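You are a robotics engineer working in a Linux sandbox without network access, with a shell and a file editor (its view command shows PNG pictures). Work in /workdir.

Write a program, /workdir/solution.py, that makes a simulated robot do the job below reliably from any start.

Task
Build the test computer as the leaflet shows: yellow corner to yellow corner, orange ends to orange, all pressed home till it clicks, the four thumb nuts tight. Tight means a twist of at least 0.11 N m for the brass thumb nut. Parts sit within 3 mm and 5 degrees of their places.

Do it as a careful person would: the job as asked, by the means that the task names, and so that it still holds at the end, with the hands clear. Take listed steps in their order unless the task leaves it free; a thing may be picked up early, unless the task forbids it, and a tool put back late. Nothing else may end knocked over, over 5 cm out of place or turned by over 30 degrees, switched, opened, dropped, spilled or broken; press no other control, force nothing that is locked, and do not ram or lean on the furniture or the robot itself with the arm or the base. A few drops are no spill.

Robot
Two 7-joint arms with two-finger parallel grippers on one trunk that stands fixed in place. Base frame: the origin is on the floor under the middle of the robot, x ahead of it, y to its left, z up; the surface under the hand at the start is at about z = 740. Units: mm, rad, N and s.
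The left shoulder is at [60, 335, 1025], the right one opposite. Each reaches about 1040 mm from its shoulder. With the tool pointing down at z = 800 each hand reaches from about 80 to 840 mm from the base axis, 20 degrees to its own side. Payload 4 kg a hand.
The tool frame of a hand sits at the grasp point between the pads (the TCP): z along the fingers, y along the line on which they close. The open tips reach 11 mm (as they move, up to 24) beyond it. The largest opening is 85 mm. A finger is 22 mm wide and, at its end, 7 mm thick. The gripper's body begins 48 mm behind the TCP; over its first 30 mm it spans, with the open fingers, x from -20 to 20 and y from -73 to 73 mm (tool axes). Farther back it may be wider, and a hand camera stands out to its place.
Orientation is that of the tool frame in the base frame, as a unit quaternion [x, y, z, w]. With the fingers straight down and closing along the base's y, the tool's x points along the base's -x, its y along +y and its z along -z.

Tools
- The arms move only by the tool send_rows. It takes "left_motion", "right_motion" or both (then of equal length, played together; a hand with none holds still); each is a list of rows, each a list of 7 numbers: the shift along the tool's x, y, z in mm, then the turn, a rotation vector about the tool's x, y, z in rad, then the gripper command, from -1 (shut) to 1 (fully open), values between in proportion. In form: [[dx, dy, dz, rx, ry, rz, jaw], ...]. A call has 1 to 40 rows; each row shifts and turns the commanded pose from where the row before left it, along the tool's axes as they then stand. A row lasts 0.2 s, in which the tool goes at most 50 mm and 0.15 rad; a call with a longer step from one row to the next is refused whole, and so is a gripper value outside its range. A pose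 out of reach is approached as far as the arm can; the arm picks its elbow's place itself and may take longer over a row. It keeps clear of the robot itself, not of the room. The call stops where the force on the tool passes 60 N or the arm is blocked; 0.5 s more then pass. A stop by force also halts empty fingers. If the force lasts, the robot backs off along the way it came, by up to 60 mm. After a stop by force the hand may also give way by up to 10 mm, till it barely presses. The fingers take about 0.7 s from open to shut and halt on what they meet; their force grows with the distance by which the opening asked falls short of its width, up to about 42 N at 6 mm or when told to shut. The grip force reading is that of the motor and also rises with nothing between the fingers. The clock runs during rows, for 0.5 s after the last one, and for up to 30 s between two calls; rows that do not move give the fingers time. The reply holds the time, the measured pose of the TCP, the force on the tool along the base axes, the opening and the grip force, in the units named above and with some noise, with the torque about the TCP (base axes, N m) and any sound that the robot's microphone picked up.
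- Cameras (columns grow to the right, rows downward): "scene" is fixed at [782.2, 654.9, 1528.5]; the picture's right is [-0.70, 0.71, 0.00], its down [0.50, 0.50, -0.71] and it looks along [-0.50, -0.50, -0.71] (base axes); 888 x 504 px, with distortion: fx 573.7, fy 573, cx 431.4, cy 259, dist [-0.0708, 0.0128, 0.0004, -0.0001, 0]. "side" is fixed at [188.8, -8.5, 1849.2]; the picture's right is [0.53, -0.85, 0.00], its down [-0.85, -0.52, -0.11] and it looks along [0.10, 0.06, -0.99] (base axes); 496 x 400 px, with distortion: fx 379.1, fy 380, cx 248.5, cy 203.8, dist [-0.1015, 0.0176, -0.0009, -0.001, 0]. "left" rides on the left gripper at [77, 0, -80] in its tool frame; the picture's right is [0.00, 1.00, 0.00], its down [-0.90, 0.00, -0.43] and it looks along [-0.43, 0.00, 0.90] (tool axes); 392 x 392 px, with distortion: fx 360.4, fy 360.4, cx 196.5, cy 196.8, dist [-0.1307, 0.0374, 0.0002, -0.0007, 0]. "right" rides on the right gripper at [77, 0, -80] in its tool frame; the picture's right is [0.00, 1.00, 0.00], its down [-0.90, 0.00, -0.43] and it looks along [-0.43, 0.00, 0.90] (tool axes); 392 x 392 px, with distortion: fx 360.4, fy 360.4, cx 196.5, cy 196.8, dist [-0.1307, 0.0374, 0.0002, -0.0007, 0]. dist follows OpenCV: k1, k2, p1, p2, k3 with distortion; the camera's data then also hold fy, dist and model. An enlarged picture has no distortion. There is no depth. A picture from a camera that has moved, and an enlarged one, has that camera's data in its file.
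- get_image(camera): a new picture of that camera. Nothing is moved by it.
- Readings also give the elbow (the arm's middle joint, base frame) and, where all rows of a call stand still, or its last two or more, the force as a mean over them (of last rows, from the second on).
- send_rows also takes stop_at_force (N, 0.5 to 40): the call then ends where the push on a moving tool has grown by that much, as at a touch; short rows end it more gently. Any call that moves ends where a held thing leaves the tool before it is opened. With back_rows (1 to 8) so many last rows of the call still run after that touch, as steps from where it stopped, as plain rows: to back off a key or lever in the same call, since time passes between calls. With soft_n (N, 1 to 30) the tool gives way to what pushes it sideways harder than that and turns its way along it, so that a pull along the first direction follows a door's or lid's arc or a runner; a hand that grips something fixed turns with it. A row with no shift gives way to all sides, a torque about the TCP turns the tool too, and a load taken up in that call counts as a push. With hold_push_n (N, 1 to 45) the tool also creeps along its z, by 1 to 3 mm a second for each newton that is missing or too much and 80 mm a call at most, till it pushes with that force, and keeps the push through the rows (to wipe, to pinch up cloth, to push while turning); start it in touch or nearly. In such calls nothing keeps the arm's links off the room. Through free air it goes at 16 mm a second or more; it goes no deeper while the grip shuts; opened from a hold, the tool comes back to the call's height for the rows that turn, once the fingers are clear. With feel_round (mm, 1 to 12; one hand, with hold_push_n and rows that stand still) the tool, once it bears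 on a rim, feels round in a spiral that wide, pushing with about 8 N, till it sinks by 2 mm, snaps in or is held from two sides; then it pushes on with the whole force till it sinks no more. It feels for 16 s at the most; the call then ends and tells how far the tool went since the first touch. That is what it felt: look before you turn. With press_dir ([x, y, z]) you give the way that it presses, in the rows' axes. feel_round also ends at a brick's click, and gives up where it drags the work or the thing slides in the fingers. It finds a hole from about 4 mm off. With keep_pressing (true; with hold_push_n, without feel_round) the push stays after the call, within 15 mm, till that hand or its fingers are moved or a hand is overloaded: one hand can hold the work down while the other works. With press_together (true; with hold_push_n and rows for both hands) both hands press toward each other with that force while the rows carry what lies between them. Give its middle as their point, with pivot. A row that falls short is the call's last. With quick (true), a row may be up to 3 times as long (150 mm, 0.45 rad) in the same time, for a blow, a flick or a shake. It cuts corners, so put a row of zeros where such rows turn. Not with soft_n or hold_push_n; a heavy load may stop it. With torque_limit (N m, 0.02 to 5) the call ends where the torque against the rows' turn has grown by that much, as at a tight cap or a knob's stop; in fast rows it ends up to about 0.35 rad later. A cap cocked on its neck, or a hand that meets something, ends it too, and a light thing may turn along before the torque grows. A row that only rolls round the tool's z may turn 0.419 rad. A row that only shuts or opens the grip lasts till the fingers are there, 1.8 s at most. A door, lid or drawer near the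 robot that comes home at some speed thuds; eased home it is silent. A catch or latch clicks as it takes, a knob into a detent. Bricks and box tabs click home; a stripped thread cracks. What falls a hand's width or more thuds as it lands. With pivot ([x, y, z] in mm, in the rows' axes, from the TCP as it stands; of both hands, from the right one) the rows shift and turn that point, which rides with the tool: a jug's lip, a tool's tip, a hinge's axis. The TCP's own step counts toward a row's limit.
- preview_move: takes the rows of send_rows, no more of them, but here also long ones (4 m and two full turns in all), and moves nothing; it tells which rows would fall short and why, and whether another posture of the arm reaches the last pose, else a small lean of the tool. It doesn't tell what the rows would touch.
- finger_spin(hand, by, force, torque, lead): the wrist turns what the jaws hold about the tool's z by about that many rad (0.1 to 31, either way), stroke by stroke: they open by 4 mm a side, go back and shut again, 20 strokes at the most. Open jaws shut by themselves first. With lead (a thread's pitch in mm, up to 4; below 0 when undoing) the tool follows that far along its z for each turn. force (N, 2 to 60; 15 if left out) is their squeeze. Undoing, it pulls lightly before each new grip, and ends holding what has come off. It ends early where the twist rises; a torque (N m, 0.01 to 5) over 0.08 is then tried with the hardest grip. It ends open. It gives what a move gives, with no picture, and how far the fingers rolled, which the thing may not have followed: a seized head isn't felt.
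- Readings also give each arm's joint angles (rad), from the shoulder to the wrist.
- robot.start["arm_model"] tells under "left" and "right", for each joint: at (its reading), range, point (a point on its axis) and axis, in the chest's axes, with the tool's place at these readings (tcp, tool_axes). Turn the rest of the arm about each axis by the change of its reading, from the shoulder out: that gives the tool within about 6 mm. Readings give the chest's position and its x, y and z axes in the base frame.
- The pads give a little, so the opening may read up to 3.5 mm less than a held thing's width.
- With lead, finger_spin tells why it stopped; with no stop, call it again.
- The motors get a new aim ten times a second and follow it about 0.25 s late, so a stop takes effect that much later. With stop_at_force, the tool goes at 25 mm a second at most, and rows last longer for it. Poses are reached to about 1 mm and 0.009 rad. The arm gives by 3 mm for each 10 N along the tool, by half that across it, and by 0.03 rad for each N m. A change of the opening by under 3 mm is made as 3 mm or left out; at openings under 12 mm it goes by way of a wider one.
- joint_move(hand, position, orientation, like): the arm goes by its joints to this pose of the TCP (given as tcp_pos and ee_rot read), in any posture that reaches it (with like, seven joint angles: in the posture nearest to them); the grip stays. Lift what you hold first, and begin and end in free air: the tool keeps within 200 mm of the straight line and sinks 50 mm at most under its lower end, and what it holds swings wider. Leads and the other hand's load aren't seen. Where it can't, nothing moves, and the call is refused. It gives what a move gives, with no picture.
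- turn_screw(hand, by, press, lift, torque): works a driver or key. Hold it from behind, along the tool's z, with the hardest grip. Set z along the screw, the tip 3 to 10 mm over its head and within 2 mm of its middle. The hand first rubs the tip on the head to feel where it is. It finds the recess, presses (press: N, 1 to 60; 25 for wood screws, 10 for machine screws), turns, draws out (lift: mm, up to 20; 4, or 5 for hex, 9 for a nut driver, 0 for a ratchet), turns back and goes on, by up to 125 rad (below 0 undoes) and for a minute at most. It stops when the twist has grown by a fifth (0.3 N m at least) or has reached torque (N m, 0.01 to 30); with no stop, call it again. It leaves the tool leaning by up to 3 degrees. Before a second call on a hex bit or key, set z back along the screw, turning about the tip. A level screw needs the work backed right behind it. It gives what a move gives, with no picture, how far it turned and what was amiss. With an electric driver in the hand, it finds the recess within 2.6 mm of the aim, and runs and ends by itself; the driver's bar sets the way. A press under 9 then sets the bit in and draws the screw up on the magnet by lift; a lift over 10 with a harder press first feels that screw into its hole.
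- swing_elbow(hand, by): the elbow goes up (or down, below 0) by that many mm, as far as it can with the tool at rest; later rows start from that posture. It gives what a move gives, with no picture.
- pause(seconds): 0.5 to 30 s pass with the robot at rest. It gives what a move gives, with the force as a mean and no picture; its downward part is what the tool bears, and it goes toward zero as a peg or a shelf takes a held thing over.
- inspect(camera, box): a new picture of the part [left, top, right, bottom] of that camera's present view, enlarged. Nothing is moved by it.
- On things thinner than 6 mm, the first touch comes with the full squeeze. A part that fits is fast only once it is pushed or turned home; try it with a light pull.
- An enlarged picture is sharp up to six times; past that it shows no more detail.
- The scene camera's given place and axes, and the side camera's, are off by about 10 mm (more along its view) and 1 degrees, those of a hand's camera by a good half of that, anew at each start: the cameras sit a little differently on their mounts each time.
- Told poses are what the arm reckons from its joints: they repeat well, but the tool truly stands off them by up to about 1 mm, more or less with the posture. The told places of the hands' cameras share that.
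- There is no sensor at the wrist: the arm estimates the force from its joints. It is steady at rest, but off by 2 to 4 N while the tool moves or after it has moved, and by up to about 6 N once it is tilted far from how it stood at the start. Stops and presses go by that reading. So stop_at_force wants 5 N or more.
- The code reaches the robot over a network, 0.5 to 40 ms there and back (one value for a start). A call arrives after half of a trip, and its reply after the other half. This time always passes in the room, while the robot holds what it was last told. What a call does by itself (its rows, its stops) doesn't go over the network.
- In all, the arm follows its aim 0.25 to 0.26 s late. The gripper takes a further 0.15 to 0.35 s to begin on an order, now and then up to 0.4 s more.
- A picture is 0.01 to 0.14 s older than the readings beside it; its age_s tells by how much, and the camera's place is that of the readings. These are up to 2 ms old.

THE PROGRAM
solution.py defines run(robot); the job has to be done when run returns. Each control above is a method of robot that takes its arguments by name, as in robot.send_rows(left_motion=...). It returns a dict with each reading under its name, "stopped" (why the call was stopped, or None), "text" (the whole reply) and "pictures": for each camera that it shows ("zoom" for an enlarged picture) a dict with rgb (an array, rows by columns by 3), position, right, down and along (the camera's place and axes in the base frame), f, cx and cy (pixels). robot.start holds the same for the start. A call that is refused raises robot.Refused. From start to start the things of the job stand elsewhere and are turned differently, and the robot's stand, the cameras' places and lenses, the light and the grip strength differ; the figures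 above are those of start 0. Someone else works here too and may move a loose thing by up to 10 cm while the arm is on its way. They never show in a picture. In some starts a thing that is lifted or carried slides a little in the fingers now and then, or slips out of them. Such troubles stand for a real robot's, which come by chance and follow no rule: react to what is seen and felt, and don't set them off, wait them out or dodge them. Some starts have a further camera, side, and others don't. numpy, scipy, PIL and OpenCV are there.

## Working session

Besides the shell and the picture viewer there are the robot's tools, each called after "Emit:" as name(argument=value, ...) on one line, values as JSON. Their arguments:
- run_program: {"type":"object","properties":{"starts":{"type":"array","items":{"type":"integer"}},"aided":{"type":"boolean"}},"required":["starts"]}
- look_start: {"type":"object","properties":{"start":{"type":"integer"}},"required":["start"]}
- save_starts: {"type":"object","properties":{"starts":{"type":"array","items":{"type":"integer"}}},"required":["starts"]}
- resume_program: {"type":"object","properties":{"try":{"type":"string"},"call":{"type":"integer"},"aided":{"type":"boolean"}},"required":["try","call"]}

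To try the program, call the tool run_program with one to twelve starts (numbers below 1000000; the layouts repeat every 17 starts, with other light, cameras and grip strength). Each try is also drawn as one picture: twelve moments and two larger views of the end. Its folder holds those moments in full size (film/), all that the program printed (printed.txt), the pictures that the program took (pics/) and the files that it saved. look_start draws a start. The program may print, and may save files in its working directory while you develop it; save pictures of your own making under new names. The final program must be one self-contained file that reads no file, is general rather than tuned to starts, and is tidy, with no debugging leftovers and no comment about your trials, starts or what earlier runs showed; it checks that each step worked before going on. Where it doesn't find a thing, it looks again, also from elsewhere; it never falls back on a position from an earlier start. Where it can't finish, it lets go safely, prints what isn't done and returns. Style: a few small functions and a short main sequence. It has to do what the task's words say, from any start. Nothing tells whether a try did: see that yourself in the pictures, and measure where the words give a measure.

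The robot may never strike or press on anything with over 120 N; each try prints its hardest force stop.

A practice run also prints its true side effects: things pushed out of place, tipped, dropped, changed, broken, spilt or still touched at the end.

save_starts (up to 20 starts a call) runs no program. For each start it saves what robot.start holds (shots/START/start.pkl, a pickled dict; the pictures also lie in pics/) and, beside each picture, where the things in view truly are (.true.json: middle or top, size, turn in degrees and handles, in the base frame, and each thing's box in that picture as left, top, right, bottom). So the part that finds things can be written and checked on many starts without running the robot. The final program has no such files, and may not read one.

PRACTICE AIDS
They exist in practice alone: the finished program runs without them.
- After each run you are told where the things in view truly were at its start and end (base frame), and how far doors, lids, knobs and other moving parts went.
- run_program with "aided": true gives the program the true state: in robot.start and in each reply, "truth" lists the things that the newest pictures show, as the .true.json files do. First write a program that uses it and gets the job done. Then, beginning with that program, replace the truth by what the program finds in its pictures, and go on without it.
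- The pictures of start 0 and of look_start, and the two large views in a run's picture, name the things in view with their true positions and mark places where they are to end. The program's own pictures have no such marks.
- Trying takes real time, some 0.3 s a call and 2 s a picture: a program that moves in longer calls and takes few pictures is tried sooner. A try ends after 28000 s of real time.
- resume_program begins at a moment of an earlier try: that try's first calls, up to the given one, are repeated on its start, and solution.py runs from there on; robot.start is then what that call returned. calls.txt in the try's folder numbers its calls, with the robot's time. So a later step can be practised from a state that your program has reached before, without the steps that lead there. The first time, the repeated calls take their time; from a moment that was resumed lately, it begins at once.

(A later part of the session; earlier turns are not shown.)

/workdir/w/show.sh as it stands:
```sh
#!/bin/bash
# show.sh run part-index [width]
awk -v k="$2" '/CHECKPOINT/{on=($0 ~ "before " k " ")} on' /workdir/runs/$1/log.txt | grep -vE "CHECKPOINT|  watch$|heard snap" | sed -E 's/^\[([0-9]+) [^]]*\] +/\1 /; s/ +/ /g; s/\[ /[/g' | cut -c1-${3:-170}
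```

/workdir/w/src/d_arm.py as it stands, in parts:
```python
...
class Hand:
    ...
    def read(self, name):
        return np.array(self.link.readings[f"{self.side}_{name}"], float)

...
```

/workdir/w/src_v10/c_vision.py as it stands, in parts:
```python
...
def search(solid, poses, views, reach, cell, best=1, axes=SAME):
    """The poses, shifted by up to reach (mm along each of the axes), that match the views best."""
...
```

```bash
cd /workdir; w/show.sh 036_start1060 15 220; echo ------; w/show.sh 036_start1060 16 220 | head -70
```

```text
1010 plan video card [148.8 -274.4 -27.3] tilt 0 ready slant 0 right cost 5.6 w 17 open 31/31 slant at goal 0
1013 refit grasp CARD moved [-0.8 -0. 0. ] [0.5 -0.3 0.1] score 0.67
1019 grasped video card width 17.9 of 17.1
1025 refit check_hold CARD moved [0.2 0. -0. ] [-0.3 1.3 0.2] score 0.62
1026 refit aim BOARD moved [0.5 -0.5 0. ] [-0. -0. -0.1] score 0.58
1033 insert feel:[-0.2 0.5 8.3] 19:[0.5 0.4 7.9] F3
1039 insert feel:[-0.7 0.2 8.4] 19:[-0. 0.6 7.9] F4
1049 insert feel:[0.2 0.8 8.6] 19:[0.6 1.4 6.3] F6 34:[0.2 2.2 5.4] F4
1051 spots False
1055 refit check_hold CARD moved [0.1 0. -0. ] [0.1 -0.2 -0.3] score 0.6
1063 side check 3 views 0.63 [-0.8 -0. -1.2] [0.5 -3.1 -0.3]
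1068 refit check_hold CARD moved [0.5 0. -0. ] [0. 1.2 0.2] score 0.6
1069 refit aim BOARD moved [0.8 -0.8 0. ] [-0. -0. -0.1] score 0.61
1078 insert feel:[0.1 0.6 8. ] 19:[0.4 0.3 7.8] F3 34:[1.1 0.6 7.2] F3
1088 insert feel:[-1.2 0.2 7.7] 19:[0.2 0.6 7.2] F2 34:[0.2 0.8 7.1] F2
1096 insert feel:[-0. -0. 8.4] 19:[0.9 1.5 5.3] F4 34:[1.3 2.1 4.9] F4
1098 spots False
1102 refit check_hold CARD moved [-0.2 -0. -0. ] [0.1 -0.1 -0. ] score 0.58
1111 side check 3 views 0.63 [-0.4 0. -2.3] [0.1 -3.7 -0. ]
1115 refit check_hold CARD moved [0.4 -0. -0. ] [-0.1 1.3 0. ] score 0.61
1116 refit aim BOARD moved [0.4 -0.6 -0. ] [-0. 0. -0.1] score 0.56
1125 insert feel:[0.1 0.2 8.5] 19:[0.7 0.3 8.1] F3 34:[1.1 0.4 8. ] F3
1135 insert feel:[-1.3 0.4 8.4] 19:[-1. 0.7 8. ] F3 34:[-0.4 3.2 4.4] F3
1136 comes_free True -7.8
1137 spots False
1138 TROUBLE place the video card does not go into its place
1138 put_away video card
1140 feel set_down 7 True short by [-0.1 1.1 3.7] F [-1.1 0.6 -0.5]
1140 release video card [148.5 -273. -24.6] tilt 0 F [-1.1 0.6 -0.5] w 17.6
1153 recognise video card None 0 [154. -315.] 3 views 0.46 L 1 [149.1 -273.9 -27. ] tilt 1 mid [555.1 -330.5 790.3]
1157 changes 1007 1157 [(620, 57.0, 115.0), (45, 126.0, 100.0), (11, 125.0, 86.0), (9046, 0.0, 75.0), (24, 95.0, 73.0), (236, 82.0, 60.0), (49, 73.0, 26.0), (11, -54.0, 103.0), (189, 48.0, -5.0), (11, -101.0, 89.0), (6, 
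1168 recognise video card None 9046 [0. 75.] 3 views 0.17 L 0.6 [0.3 -13.2 55.5] tilt 82 mid [435.5 -18.2 838.9]
1179 recognise video card None 5263 [12. -80.] 3 views 0.23 L 1 [-19.9 -16.1 19.8] tilt 80 mid [405.1 -83.7 811.8]
1210 plan video card [149.1 -273.9 -27. ] tilt 1 ready slant 20 right cost 6.9 w 17 open 31/31 slant at goal 20
1214 refit grasp CARD moved [0.1 -0.1 0. ] [-0.2 -0.2 0. ] score 0.72
1220 grasped video card width 17.9 of 17.1
1226 refit check_hold CARD moved [0.3 -0. -0. ] [-0.2 0.5 -0.1] score 0.67
1227 refit aim BOARD moved [0.2 0.8 0. ] [0. 0. -0.] score 0.23
1234 insert feel:[0.5 0.4 10.5] 19:[0.2 0.2 10.4] F3
1242 insert feel:[0.1 0.5 10.4] 19:[-0.4 -0.6 10.3] F3
1250 insert feel:[1. -0.2 10.4] 19:[1.3 -1.1 9.7] F4
1258 insert feel:[0.4 0.1 10.5] 19:[1.4 0.3 10.2] F4
1266 insert feel:[0.3 0.2 9.9] 19:[0.2 -0.1 9.9] F2
1268 spots False
1272 refit check_hold CARD moved [0.2 -0. -0. ] [0.2 0.7 -0.4] score 0.68
1281 side check 3 views 0.65 [-0.8 -0.1 -0.7] [0.9 -1. -0.2]
1285 refit check_hold CARD moved [0.7 -0. -0. ] [-0.1 0.2 0.1] score 0.68
1286 refit aim BOARD moved [-2.1 -3.9 0. ] [-0. 0. 0.] score 0.42
1295 insert feel:[-0.2 0.8 10. ] 19:[-1.7 -1. 9.8] F2 34:[-2.4 -3. 7.4] F0
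1297 spots False
1301 refit check_hold CARD moved [-0. -0. -0.] [0.3 0.2 -0.5] score 0.69
1311 side check 3 views 0.67 [-1. -0.1 -0.8] [1.2 -0.9 -0.1]
1315 refit check_hold CARD moved [1. -0.1 -0. ] [-0.1 0.2 0.1] score 0.67
1316 refit aim BOARD moved [-0.5 -4. -0. ] [0. -0. -0.] score 0.39
1325 insert feel:[0.5 -0.7 8.2] 19:[-0.2 -1.1 5.8] F5 34:[0.8 -0.8 0.8] F3*
1325 spots True
1325 release video card [72. -18.4 2.8] tilt 1 F [3. 0.2 2.9] w 17.6
1328 placed, clicks 1
------
1332 plan thumb nut [-142.9 316.4 -27.7] tilt 1 ready slant 19 left cost 7.8 w 16 open 30/30 slant at goal 20
1336 refit grasp NUT moved [-0.1 0.4 -0. ] [0.1 0. 0. ] score 0.62
1342 grasped thumb nut width 15.7 of 16.0
1349 refit check_hold NUT moved [-0. -0. -0.] [0. -0.1 -0. ] score 0.7
1350 refit aim STUD moved [2.4 -0.5 -0. ] [0. 0. 0.] score 0.33
1355 insert feel:[0.3 -0.3 -0.2]
1355 spots True
1355 release thumb nut [84. -116.8 83.4] tilt 0 F [-1. 1. 1.2] w 15.7
1356 heard thud
1358 placed, clicks 0
1362 refit tighten NUT moved [1. 0.9 -0. ] [-0. 0. 0.] score 0.17
1362 TROUBLE tighten the nut is not on its stud
1374 recognise thumb nut None 0 [84. -116.] 3 views 0.11 L 1 [84.6 -120.8 87.7] tilt 89 mid [482.7 -146. 866.6]
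1378 changes 1332 1378 [(38, 51.0, 17.0), (30, 39.0, 10.0), (219, 114.0, -68.0)]
1387 recognise thumb nut None 219 [114. -68.] 3 views 0.63 L 1 [122.5 -72.1 -5.7] tilt 90 mid [513.8 -102.1 773.1]
1387 plan thumb nut [122.5 -72.1 -5.7] tilt 90 DETOUR slant 13 left cost 6.8 w 16 open 30/30 slant at goal 10
1394 refit grasp NUT moved [-0.2 -0.5 -0. ] [-0. -0. 0.6] score 0.5
1400 grasped thumb nut width 15.7 of 16.0
1405 feel set_down 7 False short by [0.9 -0.2 1. ] F [-1.2 1.1 5.3]
1405 release thumb nut [115.9 254.9 -20.2] tilt 90 F [-1.2 1.1 5.3] w 15.7
1418 recognise thumb nut None 0 [120. 259.] 3 views 0.64 L 1 [115.7 255.1 -20.2] tilt 90 mid [518.5 227.7 758.5]
1418 plan thumb nut [115.7 255.1 -20.2] tilt 90 ready slant 51 left cost 16.1 w 16 open 30/30 slant at goal 40
1422 refit grasp NUT moved [0.4 -0.2 0. ] [-0.2 0.2 -0.1] score 0.68
1428 grasped thumb nut width 15.7 of 16.0
1436 refit check_hold NUT moved [0.1 -0. 0. ] [0. -0.4 -0.2] score 0.74
1437 refit aim STUD moved [0.5 -0.3 0. ] [-0. 0. 0.] score 0.31
1442 insert feel:[-0.8 0.4 0.1]
1442 spots True
1442 release thumb nut [80.9 -115.9 83.8] tilt 0 F [-1.3 2.2 1.7] w 15.7
1445 placed, clicks 0
1448 refit tighten NUT moved [2.8 0.8 -0. ] [0. 0. 0.] score 0.16
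1448 TROUBLE tighten the nut is not on its stud
1462 recognise thumb nut None 0 [82. -116.] 3 views 0.11 L 1 [86. -120.3 95.4] tilt 89 mid [490.9 -152.7 874.3]
1465 changes 1332 1465 [(9, 50.0, 56.0), (68, 40.0, 22.0), (26, 38.0, -1.0)]
1476 recognise thumb nut None 68 [40. 22.] 3 views 0.13 L 1 [56.8 21.5 22.3] tilt 97 mid [447.7 -10.7 800.2]
1486 recognise thumb nut None 26 [38. -1.] 3 views 0.12 L 0.3 [32.6 5.3 8.8] tilt 117 mid [436.3 -24.7 784.4]
1563 recognise thumb nut gold 37 [180. -252.] 3 views 0.07 L 0.6 [192.2 -247.4 -36.5] tilt 53 mid [584.6 -280.2 746.4]
1592 recognise thumb nut None 0 [82. -116.] 3 views 0.11 L 1 [65.4 -125.1 91.1] tilt 94 mid [470.3 -157.5 869.3]
1596 changes 1332 1596 []
1693 recognise thumb nut None 0 [82. -116.] 3 views 0.1 L 1 [71.8 -107.2 96.5] tilt 121 mid [475.8 -139.6 871.6]
1697 changes 1332 1697 [(51, 50.0, -2.0), (27, -25.0, -70.0)]
1709 recognise thumb nut None 51 [50. -2.] 3 views 0.16 L 1 [44.4 0.8 22.3] tilt 111 mid [448.8 -31.7 798.5]
1718 recognise thumb nut None 27 [-25. -70.] 3 views 0.1 L 1 [-32.7 -75.6 36. ] tilt 153 mid [367.4 -105.6 808.5]
1806 TROUBLE find the thumb nut was not found
1807 END MB 259
```

View /workdir/runs/036_start1060/film.png

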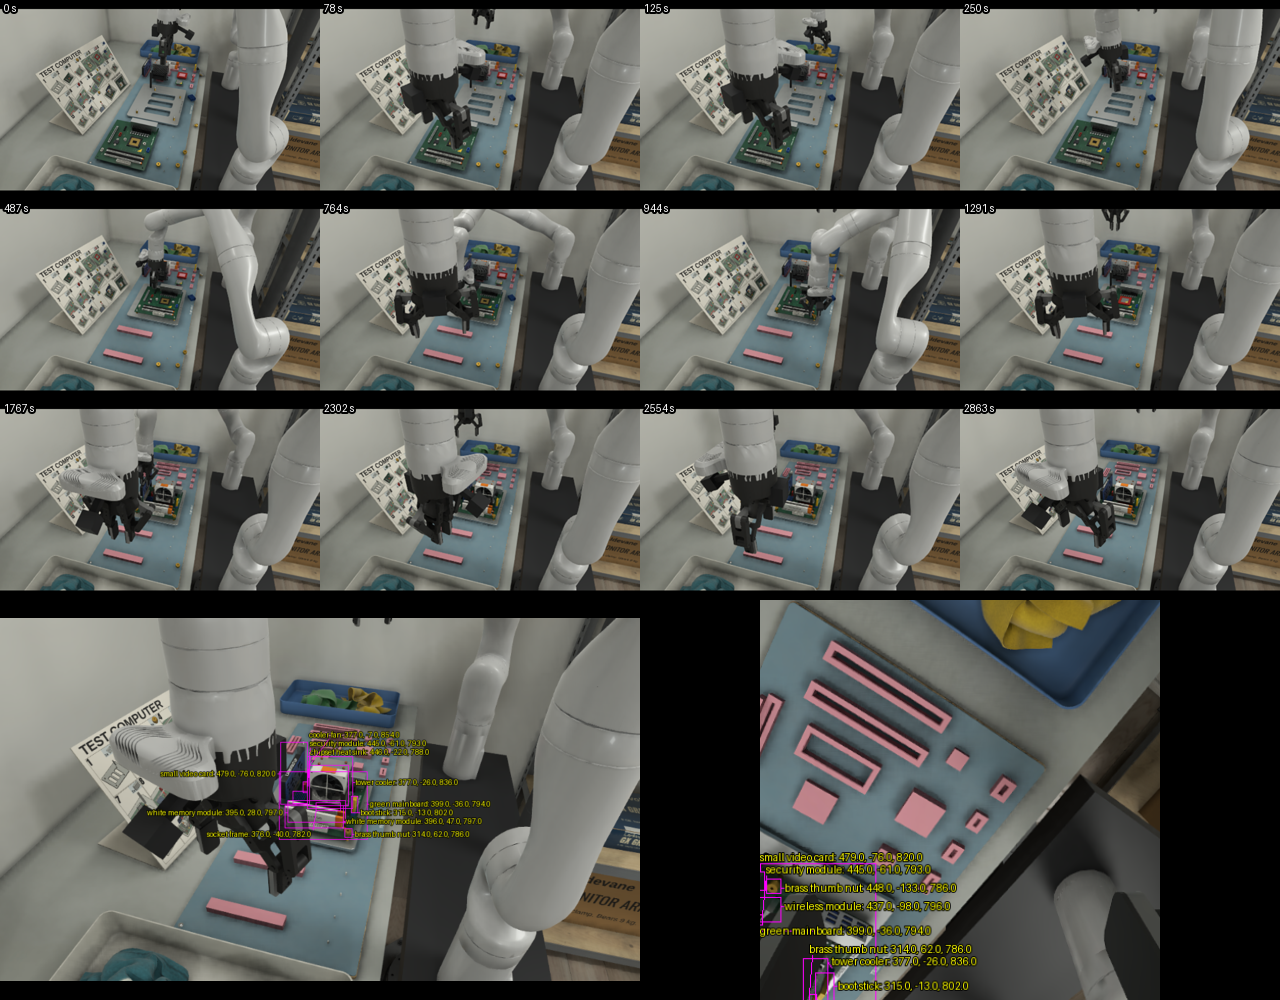

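```bash
cd /workdir; cat > w/t46.py <<'E'
import re,glob,sys
import numpy as np
for name,title in (('CARD','video card'),('MEMORY','memory module'),('COOLER','tower cooler'),('FAN','cooler fan')):
    print('=====',name)
    for d in sorted(sum((glob.glob('/workdir/runs/%s_*'%r) for r in sys.argv[1:]),[])):
        L=open(d+'/log.txt').read().split('\n')
        for i,l in enumerate(L):
            if 'plan '+title in l and 'ready' in l:
                blk=[]
                for m in L[i+1:]:
                    if 'CHECKPOINT' in m or ' plan ' in m: break
                    blk.append(m)
                g=[m for m in blk if 'refit grasp' in m][:1]; c=[m for m in blk if 'refit check_hold' in m][:1]; a=[m for m in blk if 'refit aim' in m][:1]; ins=[m for m in blk if ' insert ' in m]
                f=lambda m: re.sub(r'\s+',' ',m[0].split('moved')[1].split('score')[0]) if m else ''
                print(d[-4:], re.search(r'slant (\d+) (\w)',l).groups(), 'G',f(g),'C',f(c),'n',len(ins), re.sub(r'\s+',' ',ins[0].split('insert')[1])[:75] if ins else '')
E
python3 w/t46.py 035 036 | cut -c1-200 | head -58
```

```text
===== CARD
1020 ('10', 'r') G  [-0. 0.3 0. ] [-0.3 -0. 0.2]  C  [-0.1 -0. -0. ] [-0.5 -1.2 -0. ]  n 4  feel:[0.1 0.3 6.7] 19:[ 0.9 -0. 6.3] F4 34:[ 1.3 -0. 5.8] F5
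1021 ('14', 'r') G  [ 0.1 -0. 0. ] [ 0.4 0.2 -1.1]  C  [3.5 0.3 0. ] [ 0.4 -4.6 0.6]  n 1  feel:[ 0.4 -0.2 7.9] 19:[ 0.7 -0.1 7.1] F4 34:[ 1.4 -0.6 1.2] F2*
1022 ('10', 'r') G  [-0.7 0.1 0. ] [-0.4 0.2 0.3]  C  [-0.4 -0. -0. ] [-0.5 1. 0.2]  n 1  feel:[-0.2 0.5 7.7] 19:[0.8 1.1 5.7] F4 34:[0.9 1.1 1.2] F2*
1024 ('6', 'r') G  [ 0.4 -0.9 0. ] [ 0.4 -0. 0.1]  C  [ 0.5 -0.2 -0. ] [-0.2 -0.6 -1.1]  n 3  feel:[ 0.2 -0.6 7.7] 19:[1.3 0.5 6.4] F3 34:[1.4 0.4 6.2] F4
1025 ('10', 'r') G  [-0.4 -0.2 0. ] [-0.1 -0.3 0.3]  C  [ 0.7 0. -0. ] [-0.4 1.6 -0.1]  n 1  feel:[-0.3 0.2 7.4] 19:[0.8 0.8 4.9] F4 34:[ 0.5 -0.3 0.3] F2*
1026 ('0', 'r') G  [-0.8 -0.3 0. ] [ 0. -0.2 0.2]  C  [ 0.4 -0.1 -0. ] [-0.5 1. 0.3]  n 1  feel:[-0.4 0.2 7.4] 19:[0.7 0.5 5. ] F3 34:[1.3 0.6 0.7] F2*
1028 ('0', 'r') G  [-0.4 -0.7 0. ] [ 0.3 -0. 0. ]  C  [-0.1 0. -0. ] [ 0.6 0.3 -0.1]  n 1  feel:[0.3 0.1 7.5] 19:[ 0.5 -0.1 4.6] F3 34:[ 0.6 0.5 -0.4] F3*
1029 ('0', 'r') G  [-1.3 -0.5 0. ] [ 0.3 -0.4 0.1]  C  [ 0.4 -0. 0. ] [ 0.1 -0.2 0.2]  n 1  feel:[ 0. -0. 7.6] 19:[0.6 0.2 5.7] F4 34:[1.6 0.2 0.6] F5*
1035 ('0', 'r') G  [0.4 1.3 0. ] [ 0.1 -0.7 0.1]  C  [ 0.5 -0. -0. ] [ 0. 0.8 -0.1]  n 1  feel:[0.2 0.3 7.9] 19:[-0. 0.6 5.3] F3 34:[0.4 0.9 0.5] F2*
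1030 ('0', 'r') G  [-0.7 -0.5 0. ] [ 0.2 -0.2 0.1]  C  [-0.5 -0. -0. ] [-0.2 -1.9 -0.1]  n 4  feel:[0.2 0.2 8.4] 19:[0.3 0.4 7.3] F3 34:[1. 0.6 6.9] F4
1031 ('1', 'r') G  [-0.4 0.1 0. ] [1. 0.2 0.1]  C  [ 0.3 0.1 -0. ] [ 0.5 0.1 -0.3]  n 2  feel:[ 0.1 -0.4 8.1] 19:[ 0.7 -0.9 6.3] F4 34:[ 1.1 -0.8 5.9] F5
1032 ('0', 'r') G  [-1.1 0.1 0. ] [ 0. -0.1 0.1]  C  [ 0.2 -0. -0. ] [-0.1 -0.2 0.2]  n 1  feel:[-0.1 -0.9 7.3] 19:[ 1.2 -0.3 4.5] F3 34:[ 1.7 -0.5 0.4] F4*
1036 ('1', 'r') G  [-0.4 -0.6 0. ] [-0.3 0.1 -0. ]  C  [-0.4 -0. -0. ] [-0.5 0.3 0. ]  n 1  feel:[ 0.2 -0.7 8.7] 19:[ 0.4 -0.3 5.5] F2 34:[ 0.8 -0.2 1.2] F2*
1040 ('1', 'r') G  [-0.8 0.2 0. ] [ 0.8 -0.4 0. ]  C  [ 0.3 -0. -0. ] [-0.1 0.6 0.2]  n 1  feel:[-0.1 -0.1 7.7] 19:[ 0.4 -0.6 5.3] F5 34:[ 0.9 -0.4 0.3] F4*
1044 ('1', 'r') G  [-0.2 -1. 0. ] [-0.3 0.2 -0.2]  C  [-0.9 0. -0. ] [ 0.2 -0.8 -0.3]  n 2  feel:[-0.4 0.5 8.7] 19:[-0.1 0.6 7.5] F4 34:[0.2 2.2 5.6] F2
1050 ('0', 'r') G  [-0.4 -0.6 0. ] [ 0.3 -0.1 0. ]  C  [ 0.3 -0. -0. ] [-0.1 0.7 0.3]  n 1  feel:[-0.2 0.4 8.2] 19:[ 0.4 -1. 7.2] F4 34:[ 0.8 -0.4 0.4] F4*
1051 ('10', 'r') G  [-0.1 0.2 0. ] [-0.5 -0.2 0.2]  C  [-0.1 -0.1 -0. ] [-0.6 1. 0.3]  n 1  feel:[0.2 0.1 7.5] 19:[0.9 0.5 5.3] F3 34:[1.2 0.7 0.5] F4*
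1060 ('0', 'r') G  [-0.8 -0. 0. ] [ 0.5 -0.3 0.1]  C  [ 0.2 0. -0. ] [-0.3 1.3 0.2]  n 8  feel:[-0.2 0.5 8.3] 19:[0.5 0.4 7.9] F3
1060 ('20', 'r') G  [ 0.1 -0.1 0. ] [-0.2 -0.2 0. ]  C  [ 0.3 -0. -0. ] [-0.2 0.5 -0.1]  n 7  feel:[ 0.5 0.4 10.5] 19:[ 0.2 0.2 10.4] F3
===== MEMORY
1020 ('1', 'l') G  [-0.4 1. 0. ] [ 0.2 -0. -0.4]  C  [ 0.2 0. -0. ] [ 0.1 0.8 -0.2]  n 4  feel:[ 0.5 -0.7 5.7] 19:[ 0.6 -0.5 5.4] F5
1020 ('2', 'r') G  [-0.1 0.2 0. ] [-0.1 0. 0.1]  C  [ 0.6 0.1 -0. ] [ 0.2 -1. 0.4]  n 1  feel:[0.7 0.3 5.5] 19:[0.7 2.5 3.8] F6 34:[ 1.2 2.3 -0.4] F6*
1021 ('3', 'r') G  [-0.3 -0.5 0. ] [0.1 0.3 0.1]  C  [-0.3 -0. -0. ] [-0.1 -0.3 0.2]  n 1  feel:[ 0.4 -0.1 5.2] 19:[-0.2 0.3 3.6] F4 34:[ 0.5 0.1 -0.6] F4*
1021 ('3', 'r') G  [-0.4 0. 0. ] [0.2 0.3 0.1]  C  [-0.4 -0.1 -0. ] [-0.2 -0. 0.1]  n 1  feel:[-0. -0.1 5. ] 19:[-0.6 0.6 3.7] F5 34:[-0.6 -0.4 -0.7] F5*
1022 ('1', 'r') G  [-0.2 -0.4 0. ] [0. 0.2 0.1]  C  [ 0. 0. -0.] [ 0.4 -0.2 0.4]  n 1  feel:[ 0.5 -0.7 4.9] 19:[0.2 0.8 2.2] F5 34:[ 0. 0.4 -0.8] F4*
1022 ('1', 'r') G  [-0.5 -0.1 0. ] [-0.3 0.4 -0.2]  C  [ 0.4 0.1 -0. ] [ 0.8 -0.1 0.4]  n 2  feel:[-0.2 0.8 5.4] 19:[ 0.1 2.6 -0.5] F5 34:[ 0.2 3.4 -1.5] F7
1024 ('3', 'r') G  [-0.3 -0.2 0. ] [-0. 0.1 0. ]  C  [-0. -0. -0.] [ 0.1 -0.3 0.4]  n 1  feel:[-0.1 0.6 4.9] 19:[0.1 0.7 2.6] F5 34:[ 0.4 -0.5 -0.5] F4*
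1024 ('4', 'r') G  [ 0.1 -0.1 0. ] [-0.2 0.1 0.1]  C  [-0.2 -0. -0. ] [-0.1 -0.3 0.2]  n 1  feel:[0.3 0.2 4.8] 19:[-0.1 1.5 3.3] F4 34:[ 0.1 0.8 -0.8] F6*
1025 ('4', 'r') G  [-0.4 0.2 0. ] [0.1 0.3 0.1]  C  [ 0.2 0. -0. ] [-0.2 0.3 0.3]  n 1  feel:[0.6 0. 5.3] 19:[-0.2 -0.2 4. ] F6 34:[-0.1 -0.6 -0.2] F4*
1025 ('3', 'r') G  [-0.1 0.4 0. ] [0.2 0.4 0.1]  C  [ 0. 0.1 -0. ] [ 0. -0.3 0.2]  n 1  feel:[ 0.4 -0.7 5.2] 19:[-0.1 0.6 3.7] F4 34:[-0. 0.2 -0.7] F5*
1026 ('4', 'r') G  [-0.4 -0.3 0. ] [-0.2 0.3 -0.1]  C  [ 0.1 -0.1 -0. ] [ 0.1 0. -0.1]  n 4  feel:[ 0.5 -0.5 5.2] 19:[0.6 0.4 4.8] F4
1026 ('3', 'r') G  [-0.3 -0.1 0. ] [0. 0.3 0. ]  C  [ 0.4 0. -0. ] [ 0.2 -0.2 0.4]  n 4  feel:[ 0.4 -0.1 4.7] 19:[0.5 0.8 4.6] F4
1028 ('4', 'r') G  [ 0.1 -0.2 0. ] [ 0.2 -0. -0.1]  C  [ 0.6 -0.2 -0. ] [-0.2 -0. -0.4]  n 3  feel:[0.8 0.4 4.4] 19:[0.8 0.2 4.3] F4 34:[ 0.9 -0.3 3.6] F4
1028 ('4', 'r') G  [-0.1 0.5 0. ] [0.3 0.4 0.1]  C  [-0. -0.1 -0. ] [ 0.1 0.1 -0.3]  n 1  feel:[-0.1 0.5 4.5] 19:[ 0.2 0.5 -0.1] F5*
1029 ('0', 'r') G  [ 0.2 0. -0. ] [ 0.1 -0.1 0.1]  C  [-0.4 0. -0. ] [ 0.3 0.1 -0.1]  n 5  feel:[ 0.2 -0.1 6.1] 19:[-0.3 -0.5 6.1] F6
1029 ('0', 'r') G  [ 0.2 -0.2 0. ] [ 0.1 -0. 0.4]  C  [-0.3 0. -0. ] [-0.2 -0.1 -0.1]  n 1  feel:[-0. -0. 6.] 19:[-1. -0.5 5.2] F4 34:[ 0.1 -0.9 -0.2] F4*
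1035 ('3', 'r') G  [-0.2 0.1 0. ] [ 0.2 -0.1 0.1]  C  [ 0.3 -0. -0. ] [-0. 0.2 -0.2]  n 1  feel:[ 0.6 -0.7 5.1] 19:[-0.1 0.8 2.2] F4 34:[ 0.2 0.1 -0.6] F4*
1035 ('3', 'r') G  [-0.3 0.4 0. ] [0.3 0.1 0.1]  C  [ 0.1 0. -0. ] [-0.1 0.1 0.2]  n 1  feel:[-0. -0.1 4.5] 19:[-0. 1.2 2.2] F5 34:[-0.4 -0.1 -0.8] F4*
1030 ('4', 'r') G  [-0.5 -0.8 0. ] [-0. -0.2 -0. ]  C  [ 0.6 0. -0. ] [ 0.2 -0. 0.2]  n 1  feel:[-0.2 -0.1 4.9] 19:[0.2 0.6 2.4] F4 34:[ 0.1 -0.2 -0.7] F5*
1030 ('3', 'r') G  [-0.1 -0.5 0. ] [ 0.3 -0. 0.1]  C  [-0.3 -0. 0. ] [-0.2 0.3 0.2]  n 1  feel:[0.4 0.5 5.6] 19:[0. 2. 2.7] F4 34:[-0.3 1.4 -0.6] F6*
1031 ('1', 'l') G  [0.5 0.7 0. ] [ 0.2 -0.1 -0.1]  C  [-0.1 0. -0. ] [ 0. -0.1 0. ]  n 1  feel:[ 0.2 -0.3 5.4] 19:[-0. -0.8 2.9] F6 34:[-0.1 -0.9 -0.3] F3*
1031 ('1', 'r') G  [-0.2 0.1 0. ] [ 0.3 0.7 -0. ]  C  [-0.3 -0.1 -0. ] [ 0.2 -0.2 -0.3]  n 1  feel:[ 0.1 -0.6 5.9] 19:[-0.1 1.6 3.6] F5 34:[-0. 1.2 -0.5] F6*
1032 ('0', 'r') G  [ 0.2 -0.2 0. ] [-0.1 0.6 -0. ]  C  [-0.1 0.1 -0. ] [ 0.2 -0.7 0.2]  n 1  feel:[ 0.3 -0.3 4.8] 19:[0.3 0. 2.8] F4 34:[ 1.1 -0.3 -0.6] F4*
1032 ('2', 'r') G  [-0.3 -0.1 0. ] [-0.3 0.2 0. ]  C  [ 0.2 0. -0. ] [ 0.2 -1.2 0.1]  n 3  feel:[1.1 0.3 6. ] 19:[ 0.3 -0.4 5.4] F4
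1036 ('3', 'r') G  [-0.8 -0.5 0. ] [-0.1 -0.1 -0. ]  C  [ 0.1 -0.1 -0. ] [-0.1 -0.3 0. ]  n 4  feel:[0.7 0.2 5.3] 19:[0.4 0.3 4.9] F4
1036 ('2', 'r') G  [-0.1 -0.6 0. ] [-0.1 0.1 -0. ]  C  [-0.1 -0.1 0. ] [ 0.1 0.3 -0.2]  n 2  feel:[0.7 0.3 5.8] 19:[0.4 1.3 4.6] F2 34:[0.5 0.8 3.7] F4
1040 ('0', 'l') G  [0.4 0.8 0. ] [0.2 0.1 0.2]  C  [ 0.5 -0. -0. ] [-0. 1.4 -0.3]  n 4  feel:[ 1. -0.2 6.1] 19:[ 1.2 -0.5 5.6] F7
1040 ('2', 'r') G  [-0.3 0.4 0. ] [0.2 0.4 0.2]  C  [ 0. -0. -0.] [-0. -0.2 0.1]  n 4  feel:[ 0.7 -0.3 5.5] 19:[0.7 0.6 5.1] F5
1044 ('4', 'r') G  [-0.6 -0.5 0. ] [-0.3 0.3 -0.1]  C  [-0.3 -0.1 -0. ] [-0.1 0.7 0.1]  n 1  feel:[0.3 0.2 5.6] 19:[-0.4 0.5 4.5] F4 34:[-0.2 -0.3 0.3] F3*
1044 ('2', 'r') G  [-0.4 -0.7 0. ] [-0.1 0.2 -0. ]  C  [-0.1 -0.1 -0. ] [ 0.1 0.4 -0.2]  n 1  feel:[ 0.4 -0.4 5.3] 19:[-0.3 1.2 3. ] F4 34:[0.2 0.9 0. ] F6*
1050 ('3', 'r') G  [0.6 0.1 0. ] [ 0.3 -0.1 0.1]  C  [-0.2 -0.1 -0. ] [-0.3 0.3 0.1]  n 1  feel:[0.3 0.1 5. ] 19:[-0.1 0. 2.9] F5 34:[0.1 0.1 0. ] F4*
1050 ('3', 'r') G  [0.1 0.5 0. ] [0.2 0. 0.1]  C  [ 0.1 -0. -0. ] [-0.2 -0. 0.2]  n 4  feel:[0.3 0.3 5.1] 19:[0.4 0.4 4.8] F4
1051 ('4', 'r') G  [0.2 0.2 0. ] [-0.1 0.1 -0. ]  C  [ 0.3 0.1 -0. ] [ 0.6 -1.1 0.4]  n 1  feel:[ 0.1 -0.1 4.8] 19:[0.3 0.2 3.1] F3 34:[ 0.6 -0.3 -0.8] F5*
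1051 ('3', 'r') G  [0.4 0.1 0. ] [-0.1 0. 0. ]  C  [-0.2 0.2 -0. ] [ 0.2 -0.5 0.5]  n 1  feel:[ 0.9 -0.2 5.5] 19:[0.2 0.9 3.9] F5 34:[ 0.4 0.7 -0.3] F5*
1060 ('4', 'r') G  [-0.5 -0.2 0. ] [ 0.1 -0.3 -0. ]  C  [ 0.7 0. -0. ] [-0.3 0.4 0.2]  n 1  feel:[0.1 0.4 3.7] 19:[1.1 0.9 0.9] F5 34:[ 0.5 0.1 -0.7] F4*
1060 ('3', 'r') G  [-0.2 -0.3 0. ] [ 0.3 -0.2 0.1]  C  [ 0.1 0. -0. ] [-0.1 0.2 -0.1]  n 1  feel:[ 0.5 -0.5 5. ] 19:[0.1 0.5 2.5] F3 34:[ 0.2 -0.1 -0.5] F4*
===== COOLER
```

```bash
cd /workdir; grep -h "refit aim STUD" runs/03[56]_*/log.txt | sed 's/.*moved//' | awk '{print $NF}' | sort -n | tr '\n' ' '; echo; grep -h "refit aim BOARD" runs/03[56]_*/log.txt | awk '{print $NF}' | sort -n | uniq -c | tr '\n' ' '; echo; grep -h "^.*mount \(left\|right\)" runs/036_start1060/log.txt runs/035_start1020/log.txt; for d in runs/03[56]_*; do echo -n "$d "; w/show.sh $(basename $d) 16 200 | grep "aim STUD" | head -1 | sed 's/.*moved//'; done
```

```text
0.0 0.31 0.33 0.42 0.43 0.43 0.44 0.44 0.45 0.46 0.49 0.5 0.5 0.5 0.5 0.51 0.52 0.52 0.53 0.53 0.54 0.55 0.55 0.55 0.55 0.56 0.56 0.56 0.56 0.56 0.56 0.56 0.56 0.57 0.57 0.57 0.58 0.58 0.58 0.58 0.58 0.58 0.58 0.59 0.59 0.59 0.59 0.59 0.59 0.59 0.59 0.6 0.6 0.6 0.6 0.6 0.6 0.6 0.6 0.6 0.6 0.61 0.61 0.61 0.61 0.61 0.61 0.63 0.63 0.63 0.63 0.65 0.65 0.67 
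      1 0.23       3 0.39       1 0.42       1 0.43       1 0.45       2 0.46       1 0.47       2 0.48       3 0.49       2 0.5       4 0.51       2 0.52       4 0.53       5 0.54      11 0.55      10 0.56       5 0.57       8 0.58      10 0.59      10 0.6      10 0.61      10 0.62       7 0.63      15 0.64      11 0.65      12 0.66       8 0.67      13 0.68       7 0.69       4 0.7       9 0.71       5 0.72       7 0.73       2 0.74       1 0.75       5 0.76       2 0.77       1 0.79       1 0.82 
[3 1 c1] mount left [ 3.1  3.5 -0.1 -0.1  0.4  0.1] 0.58
[6 3 c2] mount right [-1.7 -3.   9.   0.3  0.2  0.3] 0.53
[3 1 c1] mount left [ -0.2   0.8 -13.8  -0.1   0.5   0.3] 0.54
[6 3 c2] mount right [ 3.4  5.9 -2.  -0.3 -0.1 -0. ] 0.59
runs/035_start1020  [-0.8 -0.2 0. ] [-0. -0. 0.] score 0.56
runs/035_start1021  [-1. 0.2 0. ] [0. -0. 0.] score 0.63
runs/035_start1022  [-0.2 0.6 0. ] [0. -0. -0.] score 0.58
runs/035_start1024  [0.3 0.5 0. ] [-0. -0. -0.] score 0.56
runs/035_start1025  [-0.6 0.7 0. ] [0. 0. 0.] score 0.44
runs/035_start1026  [0.8 1.6 0. ] [-0. -0. -0.] score 0.5
runs/035_start1028  [-0.7 0.1 0. ] [-0. 0. 0.] score 0.42
runs/035_start1029  [0.1 0.9 0. ] [0. -0. -0.] score 0.55
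runs/035_start1035  [-0.5 -0. 0. ] [-0. -0. -0.] score 0.43
runs/036_start1030  [-0.2 -0.3 0. ] [-0. -0. 0.] score 0.44
runs/036_start1031  [-0.7 -0.2 0. ] [0. -0. 0.] score 0.6
runs/036_start1032  [0.2 -1.2 0. ] [-0. 0. -0.] score 0.53
runs/036_start1036  [1.1 -0.7 -0.1] [0. -0. -0.] score 0.45
runs/036_start1040  [-1. 0.6 0. ] [0. 0. 0.] score 0.58
runs/036_start1044  [-0.5 -0.7 0. ] [-0. -0. 0.] score 0.6
runs/036_start1050  [0.6 0.1 0. ] [-0. 0. 0.] score 0.59
runs/036_start1051  [0.5 0.8 0. ] [-0. -0. -0.] score 0.43
runs/036_start1060  [2.4 -0.5 -0. ] [0. 0. 0.] score 0.33
```

```bash
cd /workdir; cat w/tools.py | cut -c1-220; cat w/t44.py | cut -c1-220; cat w/ed.py; cat w/sh.py | cut -c1-200
```

```text
import glob,pickle,sys,os,re,time
import numpy as np
for _f in sorted(glob.glob('/workdir/w/src/[a-y]_*.py')): exec(compile(open(_f).read(),_f,'exec'))
from PIL import Image,ImageDraw
from scipy.optimize import least_squares
np.set_printoptions(precision=2,suppress=True,linewidth=200)
def load(run):
    S=pickle.load(open(glob.glob(f'/workdir/runs/{run}')[0]+'/shots.pkl','rb'))
    if 'start' in S:
        w={c:cast(S['start'][c]['rgb']) for c in ('left','right')}
        for p in S.values():
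            if 'side' in p and 'tool' in p: p['white']=w[p['side']]
    return S
def mkview(p,mount=None,screens=()):
    v=View(p,p['tool']@(p['mount'] if mount is None else mount),p.get('white',np.ones(3)),screens); v.tool=p['tool']; return v
def mont(ims,cols,out='/workdir/w/a.png',names=None,scale=1):
    w=max(i.shape[1] for i in ims);h=max(i.shape[0] for i in ims)
    W=Image.new('RGB',(w*cols,h*((len(ims)+cols-1)//cols)))
    for k,i in enumerate(ims):
        im=Image.fromarray(np.ascontiguousarray(i))
        if names: ImageDraw.Draw(im).text((3,3),names[k],fill=(255,0,255))
        W.paste(im,((k%cols)*w,(k//cols)*h))
    if scale!=1: W=W.resize((int(W.width*scale),int(W.height*scale)),Image.LANCZOS)
    W.save(out)
def overlay(v,things,k=1,gain=1):
    im=cv2.resize(np.clip(v.rgb.astype(float)*gain,0,255).astype(np.uint8),None,fx=k,fy=k,interpolation=cv2.INTER_CUBIC)
    for j,(s,T) in enumerate(things):
        for u in v.trace(s,T,v.visible_edges(s,T))[1]:
            x,y=np.round((u+.5)*k-.5).astype(int); im[y:y+1+(k>1),x:x+1+(k>1)]=[(255,0,255),(0,255,0),(0,255,255)][j%3]
    return im
def ortho(views,T,ar,br,res,tick=10,gain=1):
    "plane z=0 of frame T; image columns = frame x (ar), rows = frame y (br)"
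    a=np.arange(*ar,res);b=np.arange(*br,res);A,B=np.meshgrid(a,b);P=carry(T,np.stack([A,B,A*0],-1))
    im=np.zeros(A.shape+(3,),np.uint8);best=np.full(A.shape,-1e9)
    for v in views:
        u=v.project(P);q=np.where(v.inside(u,1),-np.abs(u-v.size/2).max(-1),-2e9);m=q>best
        im[m]=sample(np.clip(v.rgb*float(gain),0,255).astype(np.uint8),u)[m];best=np.maximum(best,q)
    im=Image.fromarray(im);d=ImageDraw.Draw(im)
    xs=np.arange(np.ceil(ar[0]/tick)*tick,ar[1],tick);ys=np.arange(np.ceil(br[0]/tick)*tick,br[1],tick)
    for x in xs:
        d.text(((x-ar[0])/res-6,1),'%g'%x,fill=(255,255,0))
        for y in ys: d.rectangle([(x-ar[0])/res,(y-br[0])/res]*2,fill=(255,0,255)); d.point([((x-ar[0])/res+i,(y-br[0])/res+j) for i,j in((1,0),(-1,0),(0,1),(0,-1))],fill=(255,0,255))
    for y in ys: d.text((1,(y-br[0])/res-5),'%g'%y,fill=(255,255,0))
    return np.array(im)
def refine(solid,groups,fixed=(),reaches=(1.5,1,.7,.5,.4,.3,.25,.2,.2),sig=1.0,freeT=True,sigT=(3,.02),flat=True):
    """groups: list of [T, views]; refine piece params (lo/hi faces) and per-group poses. returns solid, sd"""
    P=solid.drawn.copy();n=len(P);npc=len(solid.pieces);P0=P.copy()
    # params per piece: centre(3), half(3)
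    for reach in reaches:
        s=Solid(P[:npc],P[npc:],solid.spacing)
        N=6*n+6*len(groups);H=np.zeros((N,N));g=np.zeros(N)
        for gi,(T,views) in enumerate(groups):
            for v in views:
                rows=v.visible_edges(s,T)
                if len(rows)<3: continue
                pts,px,nr=v.trace(s,T,rows);pc=s.drawn[rows[:,0].astype(int)]
                rows=rows.copy();rows[:,1:4]=(carry(inv(T),pts)-pc[:,:3])/np.maximum(pc[:,3:6],1e-6)
                ray=carry(inv(v.pose),pts);sc=v.f/ray[:,2].mean();win=max(reach*sc,1.5)
                miss,d=v.nearest_edges(px,nr,win)
                pull=np.c_[nr,-(nr*ray[:,:2]).sum(1)/ray[:,2]]*v.f/ray[:,2:]@v.pose[:3,:3].T@T[:3,:3]
                J=np.zeros((len(pts),N));k=rows[:,0].astype(int);ar=np.arange(len(pts))
                for a in range(3):
                    J[ar,6*k+a]=pull[:,a]
                    J[ar,6*k+3+np.where((P[k,6]>0)&(a==1),0,a)]+=pull[:,a]*rows[:,1+a]
                J[:,6*n+6*gi:6*n+6*gi+6]=np.c_[pull,np.cross(carry(inv(T),pts),pull)]
                w=d**2/(1+(2*miss/win)**2)**2/win**2
                H+=J.T@(J*w[:,None]);g+=J.T@(w*miss)
        pr=np.full((n,6),sig**-2.)
        for k in fixed:
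            if isinstance(k,tuple): pr[k[0],list(k[1:])]=1e8
            else: pr[k]=1e8
        pr[:,3:][P0[:,3:6]==0]=1e8;pr[P0[:,6]>0,4]=1e8
        pt=np.tile(np.repeat(np.array(sigT)**-2.,3),len(groups))*(1 if freeT else 1e9)
        H+=np.diag(np.r_[pr.ravel(),pt]);dP=(P-P0)[:,:6];dP[P0[:,6]>0,4]=0;g[:6*n]-=(pr*dP).ravel()
        x=np.linalg.solve(H,g)
        P[:,:6]+=x[:6*n].reshape(n,6);P[:,3:6]=np.where(P0[:,3:6]==0,0,np.abs(P[:,3:6]));r=P[:,6]>0;P[r,4]=P[r,3]
        for gi,G in enumerate(groups): G[0]=G[0]@twist(x[6*n+6*gi:][:6])
    sd=np.sqrt(np.diag(np.linalg.inv(H)))[:6*n].reshape(n,6)
    return Solid(P[:npc],P[npc:],solid.spacing),sd
def show(s,sd=None,names=None):
    for k,p in enumerate(s.drawn):
        print('%2d %-8s %s c(%.2f, %.2f) size(%.2f, %.2f) z(%.2f, %.2f)'%(k,names[k] if names else '','rod' if p[6] else 'box',p[0],p[1],2*p[3],2*p[4],p[2]-p[5],p[2]+p[5]),'' if sd is None else 'sd %.2f'%sd[k,:5].max())
def stations(S,prefix,mount=None):
    ks=[k for k in S if re.match(prefix,k)];st=sorted({k.rsplit('_',1)[0] for k in ks})
    return {s:[mkview(S[k],mount) for k in ks if k.rsplit('_',1)[0]==s] for s in st}
DEG=np.array([1,1,1,57.2958,57.2958,57.2958])
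def survey(run,side='right'):
    S=load(run);M=pickle.load(open('/workdir/w/mm.pkl','rb'))[run,side,85]
    return S,M
def sv(run,name,side='right'):
    S,M=survey(run,side);return {k:mkview(p,M) for k,p in S.items() if k.split('_')[0]==name}
import json
def rundir(pat=None):
    return sorted(glob.glob('/workdir/runs/'+(pat or '*')))[-1]
def meta(d):
    out=[];f=open(d+'/meta.pkl','rb')
    while True:
        try: out.append(pickle.load(f))
        except Exception: break
    return {m['view']:m for m in out if 'view' in m},[m for m in out if 'view' not in m]
def getview(d,V,call):
    m=V[call];calls=[int(l.split()[0]) for l in open(d+'/calls.txt') if l.split()[-1]=='inspect']
    fs=sorted(glob.glob(d+'/pics/*_zoom.json'),key=lambda f:int(os.path.basename(f).split('_')[0]))
    f=fs[calls.index(call)-len(calls)]
    p=json.load(open(f));p['rgb']=np.array(Image.open(f[:-4]+'png').convert('RGB'))
    v=View(p,m['pose'],m['white'],[(Solid(s),T) for s,T in m['screens']]);v.tool=m['tool'];v.call=call;return v
# re-run recorded recognitions
exec(open('/workdir/w/st.py').read())
pat,lo=sys.argv[1],float(sys.argv[2]); ims=[];names=[]
for d in sorted(glob.glob('/workdir/runs/'+pat)):
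    V,M=meta(d); run=d.split('/')[-1]
    marks=[(int(l.split(' call ')[1].split()[0]),int(l.split('before ')[1].split()[0])) for l in open(d+'/log.txt') if 'CHECKPOINT' in l]
    for m in M:
        if 'recognise' not in m.get('label','') or m['score']<lo: continue
        c=int(m['label'].split('_')[0]); ks=[k for n,k in marks if n<c]
        if not ks: continue
        b=from_state(run,ks[-1]); s=globals()[m['solid']]; p=b.parts[ks[-1]]
        if p.solid is not s: continue
        p.pose=None; views=[getview(d,V,k) for k in m['views']]
        L=b.likelihood(p,m['T']); T,sc=recognise(p,views,Clue(*m['clue']),b.likelihood)
        dd,a=min((apart(T,m['T']@turn('z',t)) for t in p.turns),key=lambda x:x[1])
        if L<1 or dd>3 or a>20:
            print(run[-3:],c,m['solid'],'old %.2f L%.1f'%(m['score'],L),np.round((inv(b.frame)@m['T'])[:3,3]),'new %.2f'%sc,np.round((inv(b.frame)@T)[:3,3]),'%.0f deg'%a,flush=True)
            if max(sc,m['score'])>.36: ims.append(overlay(views[0],[(s,m['T']),(s,T)],1,1.3)[70:320,70:320]); names.append('%s %d %.2f>%.2f'%(run[-3:],c,m['score'],sc))
mont(ims,5,names=names)
def sub(p,*pairs):
    p='/workdir/w/src/'+p if '/' not in p else p; s=open(p).read()
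    for a,b in pairs:
        assert s.count(a)>=1,(p,a); s=s.replace(a,b)
    open(p,'w').write(s)
def redef(p,name,new):
    import re
    p='/workdir/w/src/'+p; s=open(p).read()
    m=re.search(r'^( *)(def|class) %s\b'%name,s,re.M); ind=m.group(1)
    e=re.search(r'\n\n+(?=%s\S)'%(' {0,%d}'%len(ind)),s[m.start():])
    end=m.start()+e.start()+1 if e else len(s)
    open(p,'w').write(s[:m.start()]+new+s[end:])
exec(open('/workdir/w/tools.py').read())
# sh.py regex cols [runglob]: montage of the drawn fits (env SC scale, PLAIN, GAIN)
ims=[];ks=[]
for d in (sorted(glob.glob('/workdir/runs/'+sys.argv[3])) if len(sys.argv)>3 else [rundir()]):
    V,D=meta(d);tag=d.split('start')[-1]
    if sys.argv[1][0]=='@':
        for c in eval(sys.argv[1][1:]):
            if c in V: ims.append(overlay(getview(d,V,c),[],1,float(os.environ.get('GAIN',1.2))));ks.append('%s %d'%(tag,c))
        continue
    for m in D:
        if 'label' in m and re.search(sys.argv[1],m['label']):
            for c in m['views']:
                ims.append(overlay(getview(d,V,c),[] if os.environ.get('PLAIN') else [(globals()[m['solid']],m['T'])],1,float(os.environ.get('GAIN',1.2))));ks.append('%s %s %.2f'%(tag,m['label'],m['sc
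mont(ims,int(sys.argv[2]),names=ks,scale=float(os.environ.get('SC',1)));print(len(ks))
```

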